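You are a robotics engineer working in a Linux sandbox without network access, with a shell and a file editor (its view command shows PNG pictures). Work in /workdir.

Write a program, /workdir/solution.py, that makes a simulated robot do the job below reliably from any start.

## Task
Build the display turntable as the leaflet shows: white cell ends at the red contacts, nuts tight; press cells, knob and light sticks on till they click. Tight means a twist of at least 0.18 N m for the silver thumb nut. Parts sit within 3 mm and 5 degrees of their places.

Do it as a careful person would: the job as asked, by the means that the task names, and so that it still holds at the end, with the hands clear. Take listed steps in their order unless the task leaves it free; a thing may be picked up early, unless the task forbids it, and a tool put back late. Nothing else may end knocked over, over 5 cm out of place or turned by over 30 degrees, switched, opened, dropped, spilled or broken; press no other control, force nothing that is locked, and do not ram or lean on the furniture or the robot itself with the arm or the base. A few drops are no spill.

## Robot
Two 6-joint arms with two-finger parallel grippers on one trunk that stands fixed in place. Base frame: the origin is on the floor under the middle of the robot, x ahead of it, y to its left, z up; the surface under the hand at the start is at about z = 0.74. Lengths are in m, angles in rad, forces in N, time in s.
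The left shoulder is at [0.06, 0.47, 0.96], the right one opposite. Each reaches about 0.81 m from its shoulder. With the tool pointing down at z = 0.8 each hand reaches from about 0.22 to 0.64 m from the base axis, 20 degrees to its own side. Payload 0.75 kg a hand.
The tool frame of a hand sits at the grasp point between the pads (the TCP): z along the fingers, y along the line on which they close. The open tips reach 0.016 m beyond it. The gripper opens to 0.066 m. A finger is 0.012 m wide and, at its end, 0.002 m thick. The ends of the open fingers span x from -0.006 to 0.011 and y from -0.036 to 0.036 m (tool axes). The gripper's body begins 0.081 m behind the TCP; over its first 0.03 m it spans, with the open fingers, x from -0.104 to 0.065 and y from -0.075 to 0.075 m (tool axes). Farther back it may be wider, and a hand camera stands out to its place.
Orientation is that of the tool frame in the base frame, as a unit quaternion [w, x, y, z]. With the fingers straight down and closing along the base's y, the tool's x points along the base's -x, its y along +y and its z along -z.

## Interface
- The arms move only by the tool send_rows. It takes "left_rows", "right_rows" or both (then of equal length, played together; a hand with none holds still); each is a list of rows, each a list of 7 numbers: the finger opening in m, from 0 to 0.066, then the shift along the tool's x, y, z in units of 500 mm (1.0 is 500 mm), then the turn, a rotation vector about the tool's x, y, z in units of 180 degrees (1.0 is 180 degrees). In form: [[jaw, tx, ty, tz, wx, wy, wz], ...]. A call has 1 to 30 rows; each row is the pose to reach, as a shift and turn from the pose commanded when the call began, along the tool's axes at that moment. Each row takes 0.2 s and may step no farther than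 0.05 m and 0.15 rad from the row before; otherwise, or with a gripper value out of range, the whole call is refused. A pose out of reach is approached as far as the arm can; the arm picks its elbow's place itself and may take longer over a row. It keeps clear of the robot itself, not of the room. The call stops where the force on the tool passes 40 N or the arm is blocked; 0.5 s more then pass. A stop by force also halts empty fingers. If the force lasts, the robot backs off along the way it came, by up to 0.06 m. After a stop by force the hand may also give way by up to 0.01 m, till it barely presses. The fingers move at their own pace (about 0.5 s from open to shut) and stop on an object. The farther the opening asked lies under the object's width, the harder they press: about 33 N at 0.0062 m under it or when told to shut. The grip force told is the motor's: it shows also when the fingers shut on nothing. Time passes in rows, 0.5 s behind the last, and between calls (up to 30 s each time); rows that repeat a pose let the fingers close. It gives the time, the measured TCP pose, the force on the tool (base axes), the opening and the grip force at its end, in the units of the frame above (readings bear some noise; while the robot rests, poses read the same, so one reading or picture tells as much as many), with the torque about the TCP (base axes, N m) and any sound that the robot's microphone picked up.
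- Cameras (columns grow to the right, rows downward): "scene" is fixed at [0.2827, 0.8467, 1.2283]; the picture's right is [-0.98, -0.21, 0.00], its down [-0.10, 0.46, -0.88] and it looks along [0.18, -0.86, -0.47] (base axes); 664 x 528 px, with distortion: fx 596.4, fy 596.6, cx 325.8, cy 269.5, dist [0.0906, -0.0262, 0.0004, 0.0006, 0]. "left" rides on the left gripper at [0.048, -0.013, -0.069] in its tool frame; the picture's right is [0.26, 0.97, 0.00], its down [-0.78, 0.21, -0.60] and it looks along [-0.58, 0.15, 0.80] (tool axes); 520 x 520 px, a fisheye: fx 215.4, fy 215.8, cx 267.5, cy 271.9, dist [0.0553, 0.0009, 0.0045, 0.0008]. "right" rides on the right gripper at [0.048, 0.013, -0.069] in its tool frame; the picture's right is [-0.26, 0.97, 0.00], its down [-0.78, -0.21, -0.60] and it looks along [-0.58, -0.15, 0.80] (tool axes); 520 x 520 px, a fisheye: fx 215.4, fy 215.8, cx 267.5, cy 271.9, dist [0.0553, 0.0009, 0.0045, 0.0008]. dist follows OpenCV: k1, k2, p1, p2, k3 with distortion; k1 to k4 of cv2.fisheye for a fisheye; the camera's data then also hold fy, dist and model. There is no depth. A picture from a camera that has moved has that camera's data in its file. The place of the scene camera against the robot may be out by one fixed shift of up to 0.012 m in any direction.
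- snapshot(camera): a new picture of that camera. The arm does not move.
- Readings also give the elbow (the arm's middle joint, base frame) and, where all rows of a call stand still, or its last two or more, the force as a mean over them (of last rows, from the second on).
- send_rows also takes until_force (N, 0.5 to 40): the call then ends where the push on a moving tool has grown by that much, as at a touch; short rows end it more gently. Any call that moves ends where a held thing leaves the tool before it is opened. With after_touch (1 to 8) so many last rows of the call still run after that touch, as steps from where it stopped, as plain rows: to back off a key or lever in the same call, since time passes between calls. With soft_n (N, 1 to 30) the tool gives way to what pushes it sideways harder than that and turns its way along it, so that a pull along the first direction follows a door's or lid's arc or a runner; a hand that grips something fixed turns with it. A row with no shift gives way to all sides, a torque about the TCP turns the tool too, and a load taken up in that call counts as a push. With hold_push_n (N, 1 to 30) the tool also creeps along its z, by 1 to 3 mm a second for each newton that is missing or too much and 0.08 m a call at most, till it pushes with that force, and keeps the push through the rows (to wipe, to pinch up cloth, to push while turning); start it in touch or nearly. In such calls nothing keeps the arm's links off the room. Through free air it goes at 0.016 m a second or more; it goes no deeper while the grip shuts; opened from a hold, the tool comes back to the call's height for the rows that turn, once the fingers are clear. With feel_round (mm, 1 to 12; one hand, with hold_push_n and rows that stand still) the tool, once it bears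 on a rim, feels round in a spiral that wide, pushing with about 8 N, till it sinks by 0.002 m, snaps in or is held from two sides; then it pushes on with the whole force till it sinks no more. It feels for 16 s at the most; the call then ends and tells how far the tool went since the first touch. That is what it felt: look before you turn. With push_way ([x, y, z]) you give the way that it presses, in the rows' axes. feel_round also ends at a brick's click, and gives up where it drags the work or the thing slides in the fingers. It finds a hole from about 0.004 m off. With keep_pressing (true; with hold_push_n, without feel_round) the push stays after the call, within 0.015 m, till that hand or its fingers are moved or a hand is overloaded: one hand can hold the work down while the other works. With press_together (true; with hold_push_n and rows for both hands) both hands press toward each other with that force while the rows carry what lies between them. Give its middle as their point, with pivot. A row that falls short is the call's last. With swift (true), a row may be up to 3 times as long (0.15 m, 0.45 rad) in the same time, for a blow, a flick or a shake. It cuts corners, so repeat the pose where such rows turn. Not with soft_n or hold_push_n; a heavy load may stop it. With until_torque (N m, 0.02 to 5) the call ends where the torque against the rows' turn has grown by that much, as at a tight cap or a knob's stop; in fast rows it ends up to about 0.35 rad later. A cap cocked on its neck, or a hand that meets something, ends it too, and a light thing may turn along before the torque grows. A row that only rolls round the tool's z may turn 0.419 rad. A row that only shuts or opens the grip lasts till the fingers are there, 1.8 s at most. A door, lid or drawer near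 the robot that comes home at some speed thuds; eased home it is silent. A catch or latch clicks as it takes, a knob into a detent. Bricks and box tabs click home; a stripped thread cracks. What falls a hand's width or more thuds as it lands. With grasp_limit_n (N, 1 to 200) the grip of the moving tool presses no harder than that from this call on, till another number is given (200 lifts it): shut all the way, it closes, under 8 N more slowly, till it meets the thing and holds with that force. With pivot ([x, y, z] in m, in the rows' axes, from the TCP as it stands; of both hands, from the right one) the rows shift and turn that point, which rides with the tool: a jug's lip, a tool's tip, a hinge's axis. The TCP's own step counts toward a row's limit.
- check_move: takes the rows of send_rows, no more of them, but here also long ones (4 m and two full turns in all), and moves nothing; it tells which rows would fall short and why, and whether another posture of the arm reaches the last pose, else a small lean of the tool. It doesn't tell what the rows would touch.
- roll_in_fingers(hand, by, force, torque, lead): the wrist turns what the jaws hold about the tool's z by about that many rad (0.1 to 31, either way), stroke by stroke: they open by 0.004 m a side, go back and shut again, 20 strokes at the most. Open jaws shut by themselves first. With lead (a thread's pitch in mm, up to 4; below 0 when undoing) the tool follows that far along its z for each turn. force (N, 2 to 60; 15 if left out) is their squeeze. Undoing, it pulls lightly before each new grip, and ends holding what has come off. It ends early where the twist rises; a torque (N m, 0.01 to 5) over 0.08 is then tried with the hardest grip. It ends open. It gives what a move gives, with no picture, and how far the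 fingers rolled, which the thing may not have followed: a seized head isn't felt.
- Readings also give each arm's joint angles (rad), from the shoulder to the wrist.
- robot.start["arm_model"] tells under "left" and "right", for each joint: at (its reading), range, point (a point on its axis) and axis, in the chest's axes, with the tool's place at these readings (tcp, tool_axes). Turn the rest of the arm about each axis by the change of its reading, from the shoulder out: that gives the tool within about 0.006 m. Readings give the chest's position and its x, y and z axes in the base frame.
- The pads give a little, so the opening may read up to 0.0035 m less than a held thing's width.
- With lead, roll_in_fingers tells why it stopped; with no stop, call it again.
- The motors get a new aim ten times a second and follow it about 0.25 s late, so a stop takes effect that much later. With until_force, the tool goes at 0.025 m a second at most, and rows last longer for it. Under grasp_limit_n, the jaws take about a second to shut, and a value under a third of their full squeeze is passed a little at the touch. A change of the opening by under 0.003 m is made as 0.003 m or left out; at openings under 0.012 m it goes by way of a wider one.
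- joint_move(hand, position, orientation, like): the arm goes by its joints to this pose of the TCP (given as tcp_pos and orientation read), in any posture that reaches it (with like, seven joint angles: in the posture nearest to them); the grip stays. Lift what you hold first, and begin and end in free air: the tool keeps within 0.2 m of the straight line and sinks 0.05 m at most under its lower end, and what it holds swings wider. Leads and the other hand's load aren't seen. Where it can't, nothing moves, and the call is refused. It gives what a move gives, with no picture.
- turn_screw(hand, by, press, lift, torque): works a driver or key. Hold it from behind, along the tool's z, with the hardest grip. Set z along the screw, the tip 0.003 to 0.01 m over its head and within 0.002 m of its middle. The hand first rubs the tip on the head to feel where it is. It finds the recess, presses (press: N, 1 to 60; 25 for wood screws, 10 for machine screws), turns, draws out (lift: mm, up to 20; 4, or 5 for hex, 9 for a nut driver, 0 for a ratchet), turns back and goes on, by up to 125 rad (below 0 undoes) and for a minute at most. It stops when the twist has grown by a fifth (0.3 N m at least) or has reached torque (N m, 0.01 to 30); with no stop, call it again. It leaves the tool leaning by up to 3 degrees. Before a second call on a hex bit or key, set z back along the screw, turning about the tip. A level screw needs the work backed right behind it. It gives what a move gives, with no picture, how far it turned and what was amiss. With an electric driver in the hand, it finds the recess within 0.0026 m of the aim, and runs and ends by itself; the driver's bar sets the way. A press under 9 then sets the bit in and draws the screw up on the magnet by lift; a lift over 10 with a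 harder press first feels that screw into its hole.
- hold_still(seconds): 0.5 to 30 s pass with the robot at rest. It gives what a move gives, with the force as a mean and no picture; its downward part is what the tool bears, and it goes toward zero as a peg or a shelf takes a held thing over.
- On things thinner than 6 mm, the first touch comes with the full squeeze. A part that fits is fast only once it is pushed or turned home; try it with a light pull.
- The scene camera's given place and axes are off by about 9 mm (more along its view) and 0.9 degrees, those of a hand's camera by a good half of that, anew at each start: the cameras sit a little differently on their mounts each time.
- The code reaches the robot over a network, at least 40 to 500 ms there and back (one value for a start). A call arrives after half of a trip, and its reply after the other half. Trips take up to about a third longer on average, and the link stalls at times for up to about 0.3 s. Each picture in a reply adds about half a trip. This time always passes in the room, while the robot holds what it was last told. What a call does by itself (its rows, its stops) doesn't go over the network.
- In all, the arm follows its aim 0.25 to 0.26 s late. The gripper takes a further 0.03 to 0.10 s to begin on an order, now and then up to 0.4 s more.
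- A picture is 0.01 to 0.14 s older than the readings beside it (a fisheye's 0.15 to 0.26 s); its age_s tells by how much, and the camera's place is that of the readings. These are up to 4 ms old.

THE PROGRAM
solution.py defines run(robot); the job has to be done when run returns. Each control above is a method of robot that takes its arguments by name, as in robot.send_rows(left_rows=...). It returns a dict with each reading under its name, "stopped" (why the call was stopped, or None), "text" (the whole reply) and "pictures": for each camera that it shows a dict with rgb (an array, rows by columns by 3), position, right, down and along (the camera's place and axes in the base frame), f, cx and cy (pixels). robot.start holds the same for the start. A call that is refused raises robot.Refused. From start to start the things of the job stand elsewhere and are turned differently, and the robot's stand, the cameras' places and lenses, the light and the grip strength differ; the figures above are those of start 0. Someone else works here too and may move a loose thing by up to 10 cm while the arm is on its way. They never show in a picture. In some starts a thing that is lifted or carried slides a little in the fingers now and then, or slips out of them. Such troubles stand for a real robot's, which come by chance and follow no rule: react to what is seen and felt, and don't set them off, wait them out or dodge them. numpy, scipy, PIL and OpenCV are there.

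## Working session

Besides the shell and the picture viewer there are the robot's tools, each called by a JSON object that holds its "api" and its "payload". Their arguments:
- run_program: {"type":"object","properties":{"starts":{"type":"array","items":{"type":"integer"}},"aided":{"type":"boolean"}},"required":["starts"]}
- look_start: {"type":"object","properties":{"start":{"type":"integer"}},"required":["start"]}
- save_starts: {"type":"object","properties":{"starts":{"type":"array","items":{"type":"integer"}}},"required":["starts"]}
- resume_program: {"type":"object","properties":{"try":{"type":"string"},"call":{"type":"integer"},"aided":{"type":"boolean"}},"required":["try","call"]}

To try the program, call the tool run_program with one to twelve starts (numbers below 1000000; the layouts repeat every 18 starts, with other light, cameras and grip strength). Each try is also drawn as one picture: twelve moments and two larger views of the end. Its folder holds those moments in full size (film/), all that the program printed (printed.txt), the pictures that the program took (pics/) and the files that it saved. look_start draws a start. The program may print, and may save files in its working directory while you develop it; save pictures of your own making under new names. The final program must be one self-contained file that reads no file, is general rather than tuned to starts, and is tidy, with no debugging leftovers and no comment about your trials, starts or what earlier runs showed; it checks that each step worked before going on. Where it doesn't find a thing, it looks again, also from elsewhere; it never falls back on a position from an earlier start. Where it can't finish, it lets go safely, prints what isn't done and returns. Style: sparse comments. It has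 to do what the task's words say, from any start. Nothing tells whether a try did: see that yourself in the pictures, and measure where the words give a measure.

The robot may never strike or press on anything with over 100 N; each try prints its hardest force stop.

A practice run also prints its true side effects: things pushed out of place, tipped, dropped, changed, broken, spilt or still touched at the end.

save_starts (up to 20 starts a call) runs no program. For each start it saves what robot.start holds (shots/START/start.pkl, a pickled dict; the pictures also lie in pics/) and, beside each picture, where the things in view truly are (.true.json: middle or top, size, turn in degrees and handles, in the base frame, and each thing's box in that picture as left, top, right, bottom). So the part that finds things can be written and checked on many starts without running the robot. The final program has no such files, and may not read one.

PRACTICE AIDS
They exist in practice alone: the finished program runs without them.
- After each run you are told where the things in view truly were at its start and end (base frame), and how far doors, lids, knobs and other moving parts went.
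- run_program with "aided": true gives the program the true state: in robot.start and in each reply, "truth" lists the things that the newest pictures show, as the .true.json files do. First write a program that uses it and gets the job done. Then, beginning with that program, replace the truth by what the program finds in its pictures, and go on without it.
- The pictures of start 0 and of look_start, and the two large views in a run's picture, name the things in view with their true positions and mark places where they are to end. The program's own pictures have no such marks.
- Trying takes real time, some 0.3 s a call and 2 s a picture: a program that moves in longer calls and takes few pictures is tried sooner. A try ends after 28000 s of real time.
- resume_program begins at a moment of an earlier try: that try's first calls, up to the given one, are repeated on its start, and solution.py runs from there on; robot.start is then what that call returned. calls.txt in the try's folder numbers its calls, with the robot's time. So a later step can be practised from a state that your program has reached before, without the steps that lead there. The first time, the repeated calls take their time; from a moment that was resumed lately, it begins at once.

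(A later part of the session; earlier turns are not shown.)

```bash
cd /workdir && cat src/a_geom.py src/b_models.py
```

```text
import cv2
import numpy as np
from scipy import fft
from scipy.optimize import least_squares
from scipy.spatial import ConvexHull
from scipy.spatial.transform import Rotation

MM = 1e-3
DEG = np.pi / 180
UP = np.array([0.0, 0.0, 1.0])


class Trouble(Exception):
    """A step that cannot be finished."""


# ---------------------------------------------------------------- geometry

def rot(v):
    return Rotation.from_rotvec(np.array(v, float)).as_matrix()


def rotvec(R):
    return Rotation.from_matrix(R).as_rotvec()


def rot_y(a):
    return rot([0, a, 0])


def rot_z(a):
    return rot([0, 0, a])


def pose(p=(0, 0, 0), R=None):
    T = np.eye(4)
    T[:3, 3] = p
    if R is not None:
        T[:3, :3] = R
    return T


def inv(T):
    return pose(-T[:3, :3].T @ T[:3, 3], T[:3, :3].T)


def apply(T, P):
    return np.asarray(P) @ T[:3, :3].T + T[:3, 3]


def norm(v):
    return np.linalg.norm(v, axis=-1)


def unit(v):
    return v / (norm(v)[..., None] + 1e-12)


def wrap(a, period=2 * np.pi):
    return (a + period / 2) % period - period / 2


def yaw_of(T):
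    return np.arctan2(T[1, 0], T[0, 0])


def lean_of(T):
    return np.arccos(np.clip(T[2, 2], -1, 1))


def freedom(T, shift, turn):
    """Twists (6 x 6) of one standard deviation along and about the axes of frame T."""
    R, p = T[:3, :3], T[:3, 3]
    turns = R * (np.ones(3) * turn)
    return np.block([[R * (np.ones(3) * shift), np.cross(p, turns.T).T], [np.zeros((3, 3)), turns]])


def twisted(twist, T):
    """Frame T moved by a small twist, turning about its own origin."""
    p = T[:3, 3]
    return pose(p + twist[:3] + np.cross(twist[3:], p), rot(twist[3:]) @ T[:3, :3])


# ---------------------------------------------------------------- the kit (mm)

FLOOR = np.array([0.3, 0.28, 0.26])


def box(x0, x1, y0, y1, z0, z1, colour):
    return [min(x0, x1), min(y0, y1), z0, max(x0, x1), max(y0, y1), z1, 0, *colour]


def rod(x, y, r, z0, z1, colour):
    return [x - r, y - r, z0, x + r, y + r, z1, 1, *colour]


class Body:
    """Boxes and upright cylinders."""

    def __init__(self, *pieces, shade=0.55, step=3.0):
        a = np.array(pieces, float)
        self.lo, self.hi, self.round, self.colour = a[:, :3] * MM, a[:, 3:6] * MM, a[:, 6] > 0, a[:, 7:]
        self.shade, self.step, self.marks = shade, step * MM, None

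    def cast(self, origin, rays):
        """Distance and colour of what each ray hits."""
        rays = np.where(np.abs(rays) < 1e-9, 1e-9, rays).astype(np.float32)
        lo, hi = (self.lo - origin).astype(np.float32), (self.hi - origin).astype(np.float32)
        near, far = [], []
        for k in range(3):
            a, b = lo[:, k] / rays[:, [k]], hi[:, k] / rays[:, [k]]
            near.append(np.minimum(a, b))
            far.append(np.maximum(a, b))
        enter, leave = np.maximum(near[0], near[1]), np.minimum(far[0], far[1])
        middle, radius = (lo + hi)[self.round, :2] / 2, (hi - lo)[self.round, 0] / 2
        flat = (rays[:, :2] ** 2).sum(1, keepdims=True)
        t = rays[:, :2] @ middle.T / flat
        half = t * t - ((middle ** 2).sum(1) - radius ** 2) / flat
        half = np.where(half > 0, np.sqrt(np.abs(half)), -1)
        enter[:, self.round], leave[:, self.round] = t - half, t + half
        first = np.maximum(enter, near[2])
        first[(first > np.minimum(leave, far[2])) | (first < 0)] = 9
        hit = np.arange(len(rays)), first.argmin(1)
        return first[hit], self.colour[hit[1]] * np.where(near[2][hit] > enter[hit], 1, self.shade)[:, None]

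    def distance(self, points):
        """Roughly how far the nearest of the points is from the body."""
        offset, half = points[:, None] - (self.lo + self.hi) / 2, (self.hi - self.lo) / 2
        gap = np.abs(offset) - half
        flat = np.where(self.round, norm(offset[..., :2]) - half[:, 0], gap[..., :2].max(-1))
        return np.maximum(flat, gap[..., 2]).min()

    def corners(self):
        lo, hi = self.lo.min(0), self.hi.max(0)
        return np.array([(x, y, z) for x in (lo[0], hi[0]) for y in (lo[1], hi[1]) for z in (lo[2], hi[2])])

    def ticks(self, length):
        n = int(np.clip(length / self.step, 1, 12 + length / self.step / 2))
        return (np.arange(n) + 0.5) / n

    def fixed_marks(self):
        marks = []
        for i, size in enumerate(self.hi - self.lo):
            levels = (0, 1) if size[2] > 0.5 * MM else (1,)
            if self.round[i]:
                for a in self.ticks(max(np.pi * size[0], 14 * self.step)) * 2 * np.pi:
                    c, s = np.cos(a), np.sin(a)
                    marks += [[i, 0.5 + c / 2, 0.5 + s / 2, z, -s, c, 0] for z in levels]
                continue
            for t in self.ticks(size[0]):
                marks += [[i, t, y, z, 1, 0, 0] for y in (0, 1) for z in levels]
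            for t in self.ticks(size[1]):
                marks += [[i, x, t, z, 0, 1, 0] for x in (0, 1) for z in levels]
            for t in self.ticks(size[2]) if size[2] > 4 * MM else ():
                marks += [[i, x, y, t, 0, 0, 1] for x in (0, 1) for y in (0, 1)]
        return marks

    def outline(self, eye):
        """Points and tangents of all edges, and of the cylinders' silhouettes as seen from eye."""
        if self.marks is None:
            self.marks = np.array(self.fixed_marks())
        size, marks = self.hi - self.lo, [self.marks]
        for i in np.flatnonzero(self.round & (size[:, 2] > 2 * MM)):
            to_eye = (eye - self.lo[i] - size[i] / 2)[:2]
            spread = np.arccos(min(size[i, 0] / 2 / norm(to_eye), 1))
            for a in np.arctan2(to_eye[1], to_eye[0]) + np.array([-spread, spread]):
                marks.append([[i, 0.5 + np.cos(a) / 2, 0.5 + np.sin(a) / 2, t, 0, 0, 1] for t in self.ticks(size[i, 2])])
        marks = np.vstack(marks)
        i = marks[:, 0].astype(int)
        return self.lo[i] + size[i] * marks[:, 1:4], marks[:, 4:], marks


WOOD, PLY, PLATE, STEEL = (0.8, 0.72, 0.56), (0.8, 0.62, 0.38), (0.4, 0.43, 0.47), (0.48, 0.48, 0.48)
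BLACK, WHITE, RED, HOLE = (0.1, 0.1, 0.1), (0.9, 0.9, 0.86), (0.65, 0.12, 0.1), (0.12, 0.09, 0.06)
YELLOW, TEAL, BLUE, GREEN = (0.8, 0.65, 0.12), (0.1, 0.45, 0.42), (0.15, 0.3, 0.7), (0.2, 0.55, 0.25)
ORANGE, CREAM, SILVER = (0.9, 0.45, 0.14), (0.8, 0.77, 0.62), (0.65, 0.64, 0.6)
GREY, SLATE, GLOSS = (0.42, 0.42, 0.41), (0.33, 0.42, 0.5), (0.2, 0.2, 0.2)

SIDES = (-1, 1)
POSTS = [(90 * i, 68 * j) for i in SIDES for j in SIDES]
PINS = {'orange': (0, 0), 'blue': (22.5, 39), 'green': (58.4, 42.8)}
CRADLE, BEDS = (67.25, -4.3), [(-68, 22), (-68, -22)]
POCKETS, PEGS, SHAFT, SLOT = [(44, 0), (0, 44), (-44, 0), (0, -44)], [(-88, 0), (88, 0)], (40, -70), (0, 74.5)


def frame(x, y, a, b, wall, z0, z1, colour=BLACK):
    return [piece for k in SIDES for piece in (box(x + k * a, x + k * (a + wall), y - b - wall, y + b + wall, z0, z1, colour),
                                               box(x - a, x + a, y + k * b, y + k * (b + wall), z0, z1, colour))]


def tray(colour):
    return Body(box(-163.7, 163.7, -128.7, 128.7, 0, 4, colour), *frame(0, 0, 163.7, 128.7, 2.6, 0, 11.5, colour), shade=0.7, step=5)


def cradle(x, y):
    ends = [box(x - 17.6, x + 17.6, y + 30 * j, y + 32.6 * j, 5, 12.5, BLACK) for j in SIDES]
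    return ends + [box(x + 15 * i, x + 17.6 * i, y + 12.4 * j, y + 30 * j, 5, 12.5, BLACK) for i in SIDES for j in SIDES]


def cell_holder(x, y):
    contacts = [box(x + 26.1 * i, x + 29.6 * i, y - 7.5, y + 7.5, 5, 26.8, RED if i > 0 else BLACK) for i in SIDES]
    clips = [box(x + 16.3 * i, x + 21.8 * i, y + 13.45 * j, y + 16 * j, 5, 22, BLACK) for i in SIDES for j in SIDES]
    return [box(x - 22, x + 22, y - 7, y + 7, 5, 9.2, BLACK), *contacts, *clips]


def idler(radius, colour):
    return Body(rod(0, 0, radius, 0, 7, colour), rod(0, 0, 7.9, 7, 19.8, colour), rod(0, 0, 3.25, 19.8, 19.85, BLACK), step=2)


TABLE = Body(box(-2000, 2000, -2000, 2000, -20, 0, WOOD))
LEFT_TRAY, RIGHT_TRAY = tray(SLATE), tray(GREY)
BASE = Body(box(-105, 105, -85, 85, 0, 5, PLATE), box(-35, 35, -79, -65, 5, 5.2, WHITE),
            *[rod(*at, *size, STEEL) for at in POSTS for size in ((6.9, 5, 45), (2.85, 45, 59))],
            *[rod(*at, *size, STEEL) for at in PINS.values() for size in ((5.9, 5, 23), (2.85, 23, 39))],
            *cradle(*CRADLE), *cell_holder(*BEDS[0]), *cell_holder(*BEDS[1]))
DECK = Body(box(-105, 105, -85, 85, 0, 5, PLY), rod(0, 0, 14.9, 5, 15.7, BLACK), *frame(*SLOT, 56.2, 2.7, 2.85, 5, 14.5),
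            *[rod(*at, 3.6, 5, 5.05, HOLE) for at in POSTS],
            *[piece for x, y in POCKETS for piece in frame(x, y, *((8.7, 7.45) if x else (7.45, 8.7)), 2.85, 5, 9.5)],
            *[rod(*at, *size) for at in PEGS for size in ((8.8, 5, 8.1, BLACK), (3.55, 8.1, 15.3, STEEL))],
            rod(*SHAFT, 7, 5, 7.8, STEEL), rod(*SHAFT, 2.6, 7.8, 17.6, STEEL))
MOTOR = Body(box(-29, 29, -13.9, 13.9, 0, 15, YELLOW), box(-24.4, 2.3, -10.3, 10.3, 15, 15.1, WHITE),
             rod(20.5, 0, 7.9, 15, 24.8, WHITE), step=2)
CELL = Body(rod(0, 0, 12.5, -24.7, 10.5, TEAL), rod(0, 0, 13.1, 10.5, 24.2, WHITE), shade=0.9, step=2)
ORANGE_GEAR = Body(rod(0, 0, 30.1, 0, 7, ORANGE), rod(0, 0, 7.9, 7, 45, ORANGE), step=2)
BLUE_GEAR, GREEN_GEAR = idler(15.4, BLUE), idler(21.4, GREEN)
NUT = Body(rod(0, 0, 12.2, 15.8, 16, SILVER), rod(0, 0, 3, 16, 16.05, BLACK), step=2)
WHEEL = Body(rod(0, 0, 6.85, -7.6, 7.6, RED), shade=1, step=1.5)
KNOB = Body(rod(0, 0, 9.95, 0, 15.8, GLOSS), shade=0.5, step=2)
PLATTER = Body(rod(0, 0, 62.8, 0, 6, WHITE), rod(0, 0, 21.7, 6, 23.7, WHITE), rod(0, 0, 19.6, 23.7, 24, GLOSS))
STICK = Body(rod(0, 0, 8, 0, 20.6, BLACK), rod(0, 0, 8, 20.6, 59.8, CREAM), rod(0, 0, 8.2, 59.8, 62.7, GLOSS), shade=0.8, step=2)
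BACKDROP = Body(box(-54.9, 54.9, -1.95, 1.95, 0, 99.7, GREEN))
```

```bash
cd /workdir && cat src/c_vision.py src/d_hand.py src/e_kin.py
```

```text
# ---------------------------------------------------------------- vision

CHROMA = np.array([[0.33, 0.34, 0.33], [0.9, -0.9, 0.0], [0.4, 0.4, -0.8]], np.float32)


class Lens:
    def __init__(self, picture):
        self.f = np.array([picture['f'], picture['fy']])
        self.c = np.array([picture['cx'], picture['cy']])
        self.k = np.array(picture['dist'], float)
        self.angles = np.linspace(0, 1.6, 400)
        self.radii = self.radius(self.angles)

    def radius(self, t):
        k, s = self.k, t * t
        return t * (1 + s * (k[0] + s * (k[1] + s * (k[2] + s * k[3]))))

    def project(self, X):
        r = norm(X[..., :2]) + 1e-12
        return X[..., :2] * (self.radius(np.arctan2(r, X[..., 2])) / r)[..., None] * self.f + self.c

    def rays(self, uv):
        xy = (np.asarray(uv, float) - self.c) / self.f
        t = np.interp(norm(xy), self.radii, self.angles)
        return np.concatenate([unit(xy) * np.sin(t)[..., None], np.cos(t)[..., None]], -1)

    def flow(self, X, twists):
        """Pixel motion (n x 2 x k) of the points X under each twist."""
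        step = twists[:3].T + np.cross(twists[3:].T, X[:, None])
        return (self.project(X[:, None] + 1e-3 * step) - self.project(X)[:, None]).transpose(0, 2, 1) * 1e3


def sample(image, uv):
    grid = uv.reshape(len(uv), -1, 2).astype(np.float32)
    out = cv2.remap(image, grid[..., 0], grid[..., 1], cv2.INTER_LINEAR, borderMode=cv2.BORDER_REPLICATE)
    return out.reshape(uv.shape[:-1] + image.shape[2:])


class Edges:
    """Points on a body's outline with their picture normals and the colour step expected across them."""

    def __init__(self, points, normals, steps):
        self.points, self.normals, self.steps = points, normals, steps

    def __len__(self):
        return len(self.points)

    def only(self, keep):
        return Edges(self.points[keep], self.normals[keep], self.steps[keep])


class View:
    """One picture of a hand camera. Poses handed to it are in the camera's frame."""

    def __init__(self, picture, blockers=()):
        self.rgb = picture['rgb'].astype(np.float32)
        self.lens = Lens(picture)
        self.blockers = blockers
        self.image = cv2.GaussianBlur(self.rgb, (0, 0), 0.6) @ CHROMA.T
        self.level = cv2.GaussianBlur(self.image[..., 0], (0, 0), 3) + 8
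        self.slopes = {}

    def clear(self, rays):
        """Which rays lie inside the image circle and pass the fingers."""
        uv = self.lens.project(rays)
        ok = (rays[..., 2] > 0.43) & (uv > 4).all(-1) & (uv < np.array(self.rgb.shape[1::-1]) - 5).all(-1)
        for planes in self.blockers:
            slope = rays @ planes[:, :3].T
            t = -planes[:, 3] / np.where(np.abs(slope) < 1e-9, 1e-9, slope)
            enter, leave = np.where(slope < 0, t, 0).max(-1), np.where(slope >= 0, t, 9).min(-1)
            ok &= enter >= leave
        return ok

    def colours(self, rays, scene):
        depth, colour = np.full(len(rays), 9.0), np.tile(FLOOR, (len(rays), 1))
        for body, T in scene:
            d, c = body.cast(inv(T)[:3, 3], rays @ T[:3, :3])
            colour[d < depth] = c[d < depth]
            depth = np.minimum(d, depth)
        return depth, colour

    def edges(self, body, T, others=()):
        P, tangent = body.outline(inv(T)[:3, 3])[:2]
        X = apply(T, P)
        uv = self.lens.project(X)
        along = self.lens.project(apply(T, P + 1e-4 * tangent)) - uv
        normals = unit(along[:, ::-1] * [1, -1])
        index = np.flatnonzero(self.clear(unit(X)) & (norm(along) * norm(X) > 0.005))
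        scene = [(body, T), *others]
        depth, _ = self.colours(unit(X[index]), scene)
        index = index[depth > norm(X[index]) - 0.4 * MM]
        rays = self.lens.rays(uv[index, None] + normals[index, None] * np.array([-2.0, -0.5, 0.5, 2.0])[:, None])
        colour = self.colours(rays.reshape(-1, 3), scene)[1].reshape(-1, 4, 3) @ CHROMA.T
        steps = (colour[:, 2] - colour[:, 1]) / (colour[:, 1:3, 0].mean(1, keepdims=True) + 0.05)
        muddle = norm(colour[:, 0] - colour[:, 1]) + norm(colour[:, 3] - colour[:, 2])
        good = (norm(steps) > 0.15) & (muddle < 0.5 * norm(colour[:, 2] - colour[:, 1]))
        found = Edges(P[index], normals[index], steps).only(good)
        found.index = index[good]
        return found

    def search(self, edges, T, twists):
        """Coarse search: the multiple of the twists that lays most edge points on picture edges."""
        rng = np.random.default_rng(len(edges))
        edges = edges.only(rng.permutation(len(edges))[:260])
        X = apply(T, edges.points)
        uv, flow = self.lens.project(X), self.lens.flow(X, twists)
        axes = np.linalg.svd(flow.reshape(-1, flow.shape[2]), full_matrices=False)[2][:6].T
        flow = flow @ axes
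        reach = np.sqrt((flow ** 2).sum(1).mean(0))
        mean, spread = np.zeros(len(reach)), np.eye(len(reach)) * 1.3
        for blur in (4, 4, 2.5, 2.5, 1.5, 1.5):
            if blur > 0.8 * reach.max():
                continue
            z = mean + rng.standard_normal((700, len(reach))) @ spread.T
            at = uv[:, None] + (flow @ z.T).transpose(0, 2, 1)
            slope = sum(np.einsum('nhc,nc->nh', sample(g, at), unit(edges.steps)) * edges.normals[:, [i]]
                        for i, g in enumerate(self.gradient(blur)))
            match = np.clip(slope / (0.3 * np.minimum(norm(edges.steps), 1))[:, None], -0.2, 1).mean(0)
            best = z[np.argsort(0.002 * (z ** 2).sum(1) - match)[:30]]
            mean = best[:8].mean(0)
            floor = np.diag(np.minimum(0.4 * blur / (reach + 1e-9), 1) ** 2)
            spread = np.linalg.cholesky(np.cov(best.T).reshape(floor.shape) * 0.7 + floor)
        return axes @ mean

    def gradient(self, blur):
        if blur not in self.slopes:
            soft = cv2.GaussianBlur(self.image, (0, 0), blur)
            level = cv2.GaussianBlur(self.level, (0, 0), blur)[..., None]
            self.slopes[blur] = [np.gradient(soft, axis=a) * (2.5 * np.hypot(blur, 1)) / level for a in (1, 0)]
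        return self.slopes[blur]

    def offsets(self, edges, uv, reach):
        """Distance along each normal to the best picture edge, and how clear that edge is (0 to 1)."""
        s = np.arange(-reach - 1.5, reach + 1.6, 0.5)
        line = uv[:, None] + edges.normals[:, None] * s[:, None]
        side = (edges.normals[:, ::-1] * [1, -1])[:, None]
        profile = sum(sample(self.image, line + k * side) for k in (-1, 0, 1)) / 3
        profile = np.einsum('nsc,nc->ns', profile, unit(edges.steps)) / sample(self.level, uv)[:, None]
        slope, s = profile[:, 4:] - profile[:, :-4], s[2:-2]
        slope = slope / (0.35 * np.minimum(norm(edges.steps), 1))[:, None]
        low, mid, high = slope[:, :-2], slope[:, 1:-1], slope[:, 2:]
        peak = np.where((mid >= low) & (mid > high), np.clip(mid, 0, 1.5), 0)
        pick = np.arange(len(uv)), (peak * np.exp(-0.5 * (s[1:-1] / reach) ** 2)).argmax(1)
        fine = 0.25 * (low - high)[pick] / np.minimum((low - 2 * mid + high)[pick], -1e-6)
        return s[1:-1][pick[1]] + np.clip(fine, -0.5, 0.5), np.clip(peak[pick] * 1.5 - 0.4, 0, 1)

    def fit(self, outline, T, twists):
        """Moves T within the twists until outline(T) lies on the picture's edges."""
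        start, z, miss = T, np.zeros(twists.shape[1]), Fit(T, 0.0, 0, twists)
        edges = outline(T)
        if len(edges) < 12:
            return miss
        if np.median(norm(norm(self.lens.flow(apply(T, edges.points), twists)))) > 2.5:
            z = self.search(edges, T, twists)
        for k, reach in enumerate((4, 3, 2, 2, 1.5, 1.5)):
            T = twisted(twists @ z, start)
            if k in (0, 3):
                edges = outline(T)
                if len(edges) < 12:
                    return miss
            X = apply(T, edges.points)
            gap, clear = self.offsets(edges, self.lens.project(X), reach)
            J = np.einsum('na,nak->nk', edges.normals, self.lens.flow(X, twists))
            dz = np.zeros_like(z)
            for scale in (0.6, 0.4, 0.3):
                weight = clear / (1 + ((gap - J @ dz) / (scale * reach)) ** 2) ** 2 * min(2.0, 400 / len(edges))
                H = J.T @ (J * weight[:, None]) + np.eye(len(z))
                dz = np.linalg.solve(H, J.T @ (weight * gap) - z)
            z = z + dz
        score = np.mean(clear * (np.abs(gap - J @ dz) < 0.9))
        return Fit(twisted(twists @ z, start), score, len(edges), twists @ np.linalg.cholesky(np.linalg.inv(H)))

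    def fit_body(self, body, T, twists, others=()):
        return self.fit(lambda at: self.edges(body, at, others), T, twists)


class Fit:
    """A fitted pose, the share of its edge points that were seen, their number and its remaining doubt."""

    def __init__(self, T, score, count, doubt):
        self.T, self.score, self.count, self.doubt = T, score, count, doubt

    def doubt_at(self, point):
        return np.linalg.norm(self.doubt[:3].T + np.cross(self.doubt[3:].T, point))


# ---------------------------------------------------------------- the hand in its own camera

# Corners of a finger in mm: along the tool's x, outward from the pad, along the tool's z.
TIP_NEAR, TIP_FAR, ROOT_FAR, KNUCKLE = (8.1, 0.72, 18), (-1.9, 0.29, 17), (-27.7, 7.25, -56.5), (20, 27.4, -42.5)
FINGER_WEDGE = [TIP_NEAR, TIP_FAR, ROOT_FAR, KNUCKLE, (23, 6, -55), (-24, 27.4, -41), (-28, 28, -80), (23, 6, -80)]
FINGER_HEEL = [(x, 27 + 13 * np.cos(a), -44 + 13 * np.sin(a)) for x in (-24, 22) for a in np.arange(-1, 2.1, 0.5)]
FINGER_HEEL += [(x, y, -85) for x in (-28, 23) for y in (8, 36)]


def nominal_mount(sign):
    axes = [[0.2562 * sign, 0.9666, 0], [-0.7757, 0.2056 * sign, -0.5967], [-0.5768, 0.1528 * sign, 0.8025]]
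    return pose([0.048, -0.013 * sign, -0.069], rot(rotvec(np.array(axes).T)))


def finger_points(corners, jaw, side):
    return (np.array(corners) * MM + [0, jaw / 2, 0]) * [1, side, 1]


def finger_blockers(mount, jaw):
    hulls = [ConvexHull(apply(inv(mount), finger_points(part, jaw, side))).equations
             for part in (FINGER_WEDGE, FINGER_HEEL) for side in (-1, 1)]
    return [np.unique(h.round(5), axis=0) - [0, 0, 0, 0.9 * MM] for h in hulls]


def finger_edges(lens, jaw, T):
    points, normals = [], []
    for side in (-1, 1):
        near, far, root, knuckle = finger_points([TIP_NEAR, TIP_FAR, ROOT_FAR, KNUCKLE], jaw, side)
        for a, b, t, out in ((near, far, np.linspace(0.2, 0.8, 10), -1), (far, root, np.linspace(0.05, 0.7, 25), -1),
                             (near, knuckle, np.linspace(0.06, 0.45, 20), 1)):
            P = a + np.outer(t, b - a)
            along = lens.project(apply(T, P + 1e-3 * (b - a))) - lens.project(apply(T, P))
            points.append(P)
            normals.append(unit(along[:, ::-1] * [1, -1]) * side * out)
    return Edges(np.vstack(points), np.vstack(normals), np.tile([0.9, 0, 0], (110, 1)))


def measure_mount(view, sign, jaw):
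    """The camera's true pose in the tool frame, from the outline of the open fingers."""
    doubt = freedom(np.eye(4), np.array([3.5, 3.5, 6]) * MM, 0.35 * DEG)
    found = view.fit(lambda T: finger_edges(view.lens, jaw, T), inv(nominal_mount(sign)), doubt)
    return inv(found.T), found.score


# ---------------------------------------------------------------- arm kinematics

UPPER_ARM = np.array([0.0595, 0.0, 0.3])
FOREARM, HAND = 0.3, 0.2
JOINT_LOW = np.array([-3.0, -1.75, 0.3, -3.0, -1.8, -3.0])
JOINT_HIGH = np.array([3.0, 1.2, 3.05, 3.0, 2.15, 3.0])
TOOL_DOWN = np.diag([-1.0, 1.0, -1.0])


def shoulder(sign):
    return np.array([0.06, 0.47 * sign, 0.96])


def forward(sign, q):
    """Tool pose and Jacobian (shift, then turn) for six joint angles."""
    R, p, axes, points = np.eye(3), shoulder(sign), [], []
    spin, bend = -sign * UP, np.array([0.0, 1.0, 0.0])
    links = ((spin, 0 * UP), (bend, UPPER_ARM), (bend, FOREARM * UP), (spin, 0 * UP), (bend, HAND * UP), (spin, 0 * UP))
    for angle, (axis, link) in zip(q, links):
        axes.append(R @ axis)
        points.append(p)
        R = R @ rot(axis * angle)
        p = p + R @ link
    return pose(p, R), np.vstack([np.cross(axes, p - np.array(points)).T, np.array(axes).T])


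def inverse(sign, T):
    """Joint angles for a tool pose, or None where it is out of reach."""
    w = T[:3, 3] - HAND * T[:3, 2] - shoulder(sign)
    upper = norm(UPPER_ARM)
    cosine = (w @ w - upper ** 2 - FOREARM ** 2) / (2 * upper * FOREARM)
    if abs(cosine) > 1:
        return None
    bend, crank, heading = np.arccos(cosine), np.arctan2(UPPER_ARM[0], UPPER_ARM[2]), np.arctan2(w[1], w[0])
    lift = np.arctan2(norm(w[:2]), w[2]) - np.arctan2(FOREARM * np.sin(bend), upper + FOREARM * cosine)
    M = (rot_z(heading) @ rot_y(lift + bend)).T @ T[:3, :3]
    return np.array([-sign * heading, lift - crank, bend + crank, -sign * np.arctan2(M[1, 2], M[0, 2]),
                     np.arccos(np.clip(M[2, 2], -1, 1)), -sign * np.arctan2(M[2, 1], -M[2, 0])])
```

```bash
cd /workdir && cat src/f_arm.py src/g_hand.py src/g_spot.py
```

```text
# ---------------------------------------------------------------- arm control

OPEN = 0.066
STIFFNESS = np.array([80.0, 260, 200, 125, 125, 10])
HAIR = np.array([2.5, 3, 3, 0.5, 0.5, 3]) * 1e-3
DRAG = np.array([7, 9, 8]) * 1e-3
WINDUP = np.array([4, 5, 5, 6, 7, 12]) * 1e-3


class Arm:
    """A joint only follows once its aim leads it by its play, so every move is planned in joint space."""

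    def __init__(self, robot, side):
        self.robot, self.side, self.sign = robot, side, 1 if side == 'left' else -1
        self.offset, self.jaw, self.heard = np.zeros(6), OPEN, ''
        self.read(robot.start)
        self.aim = self.q

    def read(self, reply):
        def get(name):
            return np.array(reply[f'{self.side}_{name}'])

        q = get('joint angles')[[0, 1, 3, 4, 5, 6]]
        T, J = forward(self.sign, q)
        R = Rotation.from_quat(np.roll(get('orientation'), -1)).as_matrix()
        weight = np.repeat([15, 0.7], 3)
        J, miss = J * weight[:, None], np.r_[get('tcp_pos') - T[:3, 3], rotvec(R @ T[:3, :3].T)] * weight
        self.q = q + np.linalg.solve(J.T @ J + np.eye(6), J.T @ miss)
        self.width, self.force, self.torque = float(get('grip_width')), get('wrist_force'), get('wrist_torque')
        self.heard += reply.get('text', '')
        return reply

    @property
    def tool(self):
        return forward(self.sign, self.q + self.offset)[0]

    def joints(self, T):
        q = inverse(self.sign, T)
        if q is None or q[2] < JOINT_LOW[2]:
            raise Trouble(f'the {self.side} hand cannot reach {T[:3, 3].round(3)}')
        return q - self.offset

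    def aimed(self, p, tilt=0.0, spin=0.0):
        """Tool pose at p, the fingers leaning away from the shoulder by tilt."""
        d = p - shoulder(self.sign)
        return pose(p, rot_z(np.arctan2(d[1], d[0])) @ rot_y(-tilt) @ TOOL_DOWN @ rot_z(spin))

    def jump(self, q):
        """A move to an absolute pose, after which the commanded pose is known."""
        T = forward(self.sign, q)[0]
        orientation = np.roll(Rotation.from_matrix(T[:3, :3]).as_quat(), 1)
        self.read(self.robot.joint_move(hand=self.side, position=T[:3, 3].tolist(), orientation=orientation.tolist(),
                                        like=np.insert(q, 2, 0).tolist()))
        self.aim = q

    def rows(self, aims):
        back = inv(forward(self.sign, self.aim)[0])
        steps = [back @ forward(self.sign, q)[0] for q in aims]
        return [[float(self.jaw), *(S[:3, 3] / 0.5).tolist(), *(rotvec(S[:3, :3]) / np.pi).tolist()] for S in steps]

    def send(self, aims, **options):
        return play({self: aims}, **options)

    def set_jaw(self, jaw, **options):
        self.jaw = min(jaw, OPEN)
        self.send([self.aim] * 2, **options)

    def ramp(self, a, b, step):
        d = forward(self.sign, (a + b) / 2)[1] @ (b - a)
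        n = int(max(norm(d[:3]) / step, norm(d[3:]) / 0.12, np.abs(b - a).max() / 0.12)) + 1
        return list(np.linspace(a, b, n + 1)[1:])

    def friction(self, q):
        """Sag and play of each joint."""
        reach = norm((forward(self.sign, q)[0][:3, 3] - shoulder(self.sign))[:2])
        return np.array([0, -42 * reach, -10, 0, -1, 0]) * 1e-3, np.array([4.2, 25 * reach, 8, 1.2, 2.5, 5]) * 1e-3

    def load(self):
        """Where each aim stands within its joint's play (-1 to 1, a little more against an obstacle)."""
        sag, play = self.friction(self.q)
        return np.clip(self.aim - self.q - sag, -play - WINDUP, play + WINDUP) / play

    def leads(self, goals):
        """For each of the joint angles in goals, the aims at the start and at the end of the way there."""
        q, load = self.q, self.load()
        for goal in goals:
            load = np.where(goal > q, np.maximum(load, 0.8), np.where(goal < q, np.minimum(load, -0.8), load))
            yield [at + sag + play * load for at in (q, goal) for sag, play in [self.friction(at)]]
            q = goal

    def plan(self, goals, step=0.04):
        aims = [self.aim]
        for start, end in self.leads(goals):
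            if np.abs(start - aims[-1]).max() > 6e-3:
                aims += self.ramp(aims[-1], start, 0.04)
            aims += self.ramp(aims[-1], end, step)
        return aims[1:]

    def follow(self, goals, step=0.04):
        return self.send(self.plan(goals, step))

    def path(self, a, b):
        turn, shift = rotvec(b[:3, :3] @ a[:3, :3].T), b[:3, 3] - a[:3, 3]
        shares = np.linspace(0, 1, int(norm(shift) / 0.015) + 2)[1:]
        return [self.joints(pose(a[:3, 3] + t * shift, rot(t * turn) @ a[:3, :3])) for t in shares]

    def line(self, T, step=0.015):
        return self.follow(self.path(self.tool, T), step)

    def nudge(self, T, step=0.004):
        """A short move that leaves alone the joints which would have to turn back by a hair."""
        move = self.joints(T) - self.q
        idle = (np.abs(move) < HAIR) & (self.load() * np.sign(move) < 0.6)
        J = forward(self.sign, self.q)[1] * np.array([1, 1, 0.2, 0.02, 0.02, 0.05])[:, None]
        free = J[:, ~idle]
        move[~idle] += np.linalg.solve(free.T @ free + 1e-4 * np.eye(free.shape[1]), free.T @ J[:, idle] @ move[idle])
        return self.follow([self.q + np.where(idle, 0, move)], step)

    def miss(self, T):
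        return self.tool[:3, 3] - T[:3, 3]

    def settle(self, T, tolerance, tries=4):
        for _ in range(tries):
            miss = self.miss(T)
            if norm(miss[:2]) < tolerance and abs(miss[2]) < 2.5 * tolerance:
                break
            self.nudge(T)

    def bearing(self, force):
        """The aim that presses straight down with this force."""
        sag, play = self.friction(self.q)
        J = forward(self.sign, self.q)[1]
        return self.q + sag + play * np.array([0, 1, 1, 0, 0, 0]) - force * J[2] / STIFFNESS

    def bear(self, force):
        return self.send(self.ramp(self.aim, self.bearing(force), 0.008) + [self.bearing(force)])

    def rub(self, offsets, force=3.0):
        """Slides the tool through these offsets (x, y, turn) by waist and wrist alone, bearing lightly."""
        J, start = forward(self.sign, self.q)[1][[0, 1, 5]][:, [0, 4, 5]], self.bearing(force)
        aims, last = [self.aim], np.zeros(3)
        for move in np.linalg.solve(J, np.transpose(offsets)).T:
            aim = start.copy()
            aim[[0, 4, 5]] += move + np.clip(3 * (move - last), -DRAG, DRAG)
            aims += self.ramp(aims[-1], aim, 0.0035)
            last = move
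        return self.send(aims[1:])

    def relax(self):
        self.send(self.ramp(self.aim, self.q + self.friction(self.q)[0], 0.04))

    def raised(self, T, height):
        """T lifted to this height, and drawn toward the shoulder as far as it takes to reach it."""
        T = pose([*T[:2, 3], max(T[2, 3], height)], T[:3, :3])
        inward = unit((shoulder(self.sign) - T[:3, 3]) * [1, 1, 0])
        while norm(T[:3, 3] - HAND * T[:3, 2] - shoulder(self.sign)) > 0.598:
            T[:3, 3] += 0.002 * inward
        return T

    def route(self, T, height):
        """Joint angles on the way up to this height, across and down to T."""
        start = self.tool
        here, there = self.raised(start, height), self.raised(T, height)
        a, b = self.joints(here), self.joints(there)
        count = int(max(norm(there[:3, 3] - here[:3, 3]) / 0.1, np.abs(b - a).max() / 0.5)) + 2
        across = [pose(here[:3, 3] + t * (there - here)[:3, 3], forward(self.sign, a + t * (b - a) + self.offset)[0][:3, :3])
                  for t in np.linspace(0, 1, count)[1:-1]]
        return ([a] * int(here[2, 3] > start[2, 3] + 0.004) + [self.joints(self.raised(at, 0)) for at in across] + [b]
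                + [self.joints(T)] * int(there[2, 3] > T[2, 3] + 0.002))


def play(plans, **options):
    """Sends each arm through its aims, all at once; false if the robot stopped."""
    count = max(len(aims) for aims in plans.values())
    for first in range(0, count, 30):
        chunk = {arm: [aims[min(i, len(aims) - 1)] for i in range(first, min(first + 30, count))] for arm, aims in plans.items()}
        reply = next(iter(plans)).robot.send_rows(**{f'{arm.side}_rows': arm.rows(aims) for arm, aims in chunk.items()}, **options)
        for arm, aims in chunk.items():
            arm.read(reply)
            arm.aim = arm.q if reply['stopped'] else aims[-1]
        if reply['stopped']:
            return False
    return True


def set_jaws(openings, wait=True):
    for arm, jaw in openings.items():
        arm.jaw = jaw
    if wait:
        play({arm: [arm.aim] * 2 for arm in openings})


# ---------------------------------------------------------------- an arm with its camera

TABLE_Z = 0.74
TABLE_TOP = pose([0, 0, TABLE_Z])
TIP = np.array([3, 0, 17]) * MM


class Hand(Arm):
    def __init__(self, robot, side):
        super().__init__(robot, side)
        self.mount = self.first_mount = measure_mount(View(robot.start['pictures'][side]), self.sign, self.width)[0]

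    def look(self):
        self.read(self.robot.hold_still(seconds=0.5))
        view = View(self.robot.snapshot(camera=self.side)['pictures'][self.side], finger_blockers(self.mount, self.width))
        view.hand, view.q = self, self.q
        return view

    def camera(self, q):
        return forward(self.sign, q + self.offset)[0] @ self.mount


def locate(view, body, T, shift, turn, others=()):
    """Fits a body near pose T; shift and turn are the doubts along and about the vertical-based axes."""
    camera = view.hand.camera(view.q)
    back = inv(camera)
    scene = [(other, back @ at) for other, at in ((TABLE, TABLE_TOP), *others)]
    doubt = freedom(back @ pose(T[:3, 3]), np.array(shift) * MM, np.array(turn) * DEG)
    found = view.fit_body(body, back @ T, doubt, scene)
    found.seen, found.T = found.T, camera @ found.T
    return found


def on_table(x, y, yaw):
    return pose([x, y, TABLE_Z], rot_z(yaw))


def calibrate(hands, groups):
    """Joint offsets and camera mounts from views of the base; each group holds (view, fit) pairs of one position."""
    doubt = np.tile(np.r_[25, 7, 7, 45, 30, 35, 0.3, 0.3, 0.7, 5, 5, 5] * 1e-3, 2)

    def adopt(x):
        for hand, v in zip(hands, (x[:24] * doubt).reshape(2, 12)):
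            hand.offset = v[:6]
            hand.mount = pose(TIP + v[6:9], rot(v[9:])) @ pose(-TIP) @ hand.first_mount

    def misses(x):
        adopt(x)
        out = [x[:24]]
        for group, place in zip(groups, x[24:].reshape(-1, 3)):
            for view, fit in group:
                D = inv(on_table(*place)) @ view.hand.camera(view.q) @ fit.seen
                out += [D[:3, 3] / (0.4 * MM), rotvec(D[:3, :3]) / (0.2 * DEG)]
        return np.concatenate(out)

    places = [[*group[-1][1].T[:2, 3], yaw_of(group[-1][1].T)] for group in groups]
    best = least_squares(misses, np.r_[np.zeros(24), np.ravel(places)], loss='soft_l1', f_scale=3, x_scale='jac', xtol=1e-4)
    adopt(best.x)
    return on_table(*best.x[-3:]), np.sqrt(np.mean(best.fun[24:] ** 2))


# ---------------------------------------------------------------- finding things

TONES = np.array([[0.33, 0.34, 0.33], [1.5, -1.5, 0.0], [0.6, 0.6, -1.2]], np.float32)


def tones(rgb):
    """Logarithmic brightness and colour, in which light and colour cast are mere offsets."""
    return np.log(np.asarray(rgb, np.float32) + 0.08) @ TONES.T


def lattice(centre, count, step, z):
    ticks = np.arange(-count, count + 1) * step
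    return np.stack(np.broadcast_arrays(centre[0] + ticks[:, None], centre[1] + ticks, z), -1)


def open_pixels(view, known):
    """Where the picture shows neither the fingers nor one of the known bodies."""
    height, width = view.rgb.shape[:2]
    rays = view.lens.rays(np.stack(np.meshgrid(np.arange(0.5, width, 2), np.arange(0.5, height, 2)), -1).reshape(-1, 2))
    free, back = view.clear(rays), inv(view.hand.camera(view.q))
    for body, T in known:
        corners = unit(apply(back @ T, body.corners()))
        middle = unit(corners.mean(0))
        near = np.flatnonzero(free & (rays @ middle > (corners @ middle).min()))
        free[near] = body.cast(inv(back @ T)[:3, 3], rays[near] @ (back @ T)[:3, :3])[0] == 9
    free = cv2.erode(free.reshape(height // 2, width // 2).astype(np.float32), np.ones((3, 3)))
    return cv2.resize(free, (width, height))


def spectra(values, weight, shape):
    layers = np.dstack([np.ones(weight.shape), (values ** 2).sum(-1), values]) * weight[..., None]
    return fft.rfft2(layers.transpose(2, 0, 1).astype(np.float32), shape)


def likeness(image, pattern, window, shape, places):
    """How well the pattern matches at each place (1 at best), over the part of its window that is in sight."""
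    a, b = image, spectra(pattern, window, shape).conj()
    products = np.array([a[0] * b[0], a[1] * b[0] + a[0] * b[1], (a[2:] * b[2:]).sum(0), *(a[2:] * b[0]), *(a[0] * b[2:])])
    count, squares, shared, *sums = fft.irfft2(products, shape)[:, :places, :places]
    count, sums = np.maximum(count, 1), np.array(sums)
    spread = squares - (sums ** 2).sum(0) / count
    shared = shared - (sums[:3] * sums[3:]).sum(0) / count
    return 2 * shared / (spread + 0.01 * count) * np.clip(3 * count / window.sum() - 0.6, 0, 1)


def spot(view, body, rests, grounds, centre, reach, known=()):
    """Likely poses of a body within reach of centre, best first, each with its likeness.

    rests are its possible poses over the origin, grounds the colours that it may lie on."""
    camera, free = view.hand.camera(view.q), open_pixels(view, known)
    eye, corners = camera[:3, 3], apply(rests[0], body.corners())
    z, rise, radius = corners[:, 2].mean(), np.ptp(corners[:, 2]) / 2, norm(corners[:, :2]).max()
    step = max(radius / 16, rise / 12, 1.2 * MM)
    blur = max(0.4 * step * view.lens.f[0] / norm(np.r_[centre[:2], z] - eye), 0.5)
    picture = tones(cv2.GaussianBlur(view.rgb, (0, 0), blur) * (0.75 / np.percentile(view.rgb, 92)))
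    tiles = int(reach * rise / (2.2 * step * (eye[2] - z))) + 1
    half, found = int(reach / tiles / step) + 1, []
    for i, j in np.ndindex(tiles, tiles):
        middle = np.r_[centre[:2] + (2 * np.array([i, j]) + 1 - tiles) * reach / tiles, 0]
        slant = norm((middle - eye)[:2]) / (eye[2] - z)
        size = int((radius + rise * min(slant, 2)) / step) + 4
        uv = view.lens.project(apply(inv(camera), lattice(middle, half + size, step, z)))
        seen = sample(free, uv)
        if slant > 2 or seen.mean() < 0.1:
            continue
        shape, scores = [fft.next_fast_len(len(uv), True)] * 2, []
        image, rays = spectra(sample(picture, uv), seen, shape), unit(lattice(middle, size, step, z) - eye)
        for rest in rests:
            T = pose(middle) @ rest
            depth, colour = body.cast(apply(inv(T), eye), rays.reshape(-1, 3) @ T[:3, :3])
            inside = (depth < 9).reshape(rays.shape[:2])
            window = cv2.dilate(inside.astype(np.uint8), cv2.getStructuringElement(cv2.MORPH_ELLIPSE, (9, 9)))
            patterns = [cv2.GaussianBlur(np.where(inside[..., None], colour.reshape(rays.shape), ground), (0, 0), 0.7) for ground in grounds]
            scores.append(np.max([likeness(image, tones(pattern), window, shape, 2 * half + 1) for pattern in patterns], 0))
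        best, which = np.max(scores, 0), np.argmax(scores, 0)
        for a, b in np.argwhere((best > 0.25) & (best >= cv2.dilate(best, np.ones((7, 7))))):
            found.append((best[a, b], pose(middle + np.array([a - half, b - half, 0]) * step) @ rests[which[a, b]]))
    return distinct(found, radius)


def evidence(view, body, T, others):
    """How much better the picture is explained with the body at T than without it (1 at best)."""
    back = inv(view.hand.camera(view.q))
    corners = view.lens.project(apply(back @ T, body.corners()))
    step = max(np.ptp(corners, axis=0).max() / 44, 1)
    uv = np.stack(np.meshgrid(*map(np.arange, corners.min(0) - 5 * step, corners.max(0) + 5 * step, (step, step))), -1)
    rays = view.lens.rays(uv).reshape(-1, 3)
    behind, without = view.colours(rays, [(other, back @ at) for other, at in ((TABLE, TABLE_TOP), *others)])
    depth, colour = view.colours(rays, [(body, back @ T)])
    inside, clear = (depth < behind).reshape(uv.shape[:2]), view.clear(rays).reshape(uv.shape[:2])
    if (inside & clear).sum() < 20:
        return 0.0
    window = clear & (cv2.dilate(inside.astype(np.uint8), np.ones((7, 7))) > 0)
    seen = sample(cv2.GaussianBlur(view.rgb, (0, 0), 0.7 * step), uv) * (0.75 / np.percentile(view.rgb, 92))
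    models = np.where(inside.reshape(-1, 1), colour, without), without
    present, absent = [(tones(seen) - tones(cv2.GaussianBlur(model.reshape(seen.shape), (0, 0), 1.0)))[window].var(0).sum() for model in models]
    return 1 - (present + 0.002) / (absent + 0.002)


def distinct(found, spacing):
    kept = []
    for score, T in sorted(found, key=lambda item: -item[0]):
        if all(norm((T - other)[:2, 3]) > spacing for _, other in kept):
            kept.append((score, T))
    return kept


def headings(T, period, step):
    """T turned about the vertical in steps over period degrees."""
    return [pose(R=rot_z(a * DEG)) @ T for a in range(0, period, step)]


def table_edge(view, y, known):
    """Where the bright table begins, along the line at y."""
    points = lattice((0.3, y), 80, 2 * MM, TABLE_Z)[:, 60:100]
    uv = view.lens.project(apply(inv(view.hand.camera(view.q)), points))
    seen = sample(open_pixels(view, known), uv)
    level = (sample(view.rgb, uv).mean(-1) * seen).sum(1) / (seen.sum(1) + 1e-6)
    rise = np.where(np.minimum(seen.mean(1)[6:], seen.mean(1)[:-6]) > 0.3, level[6:] - level[:-6], 0)
    return points[rise.argmax() + 3, 0, 0] if rise.max() > 0.3 * level[rise.argmax() + 6] else None
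```

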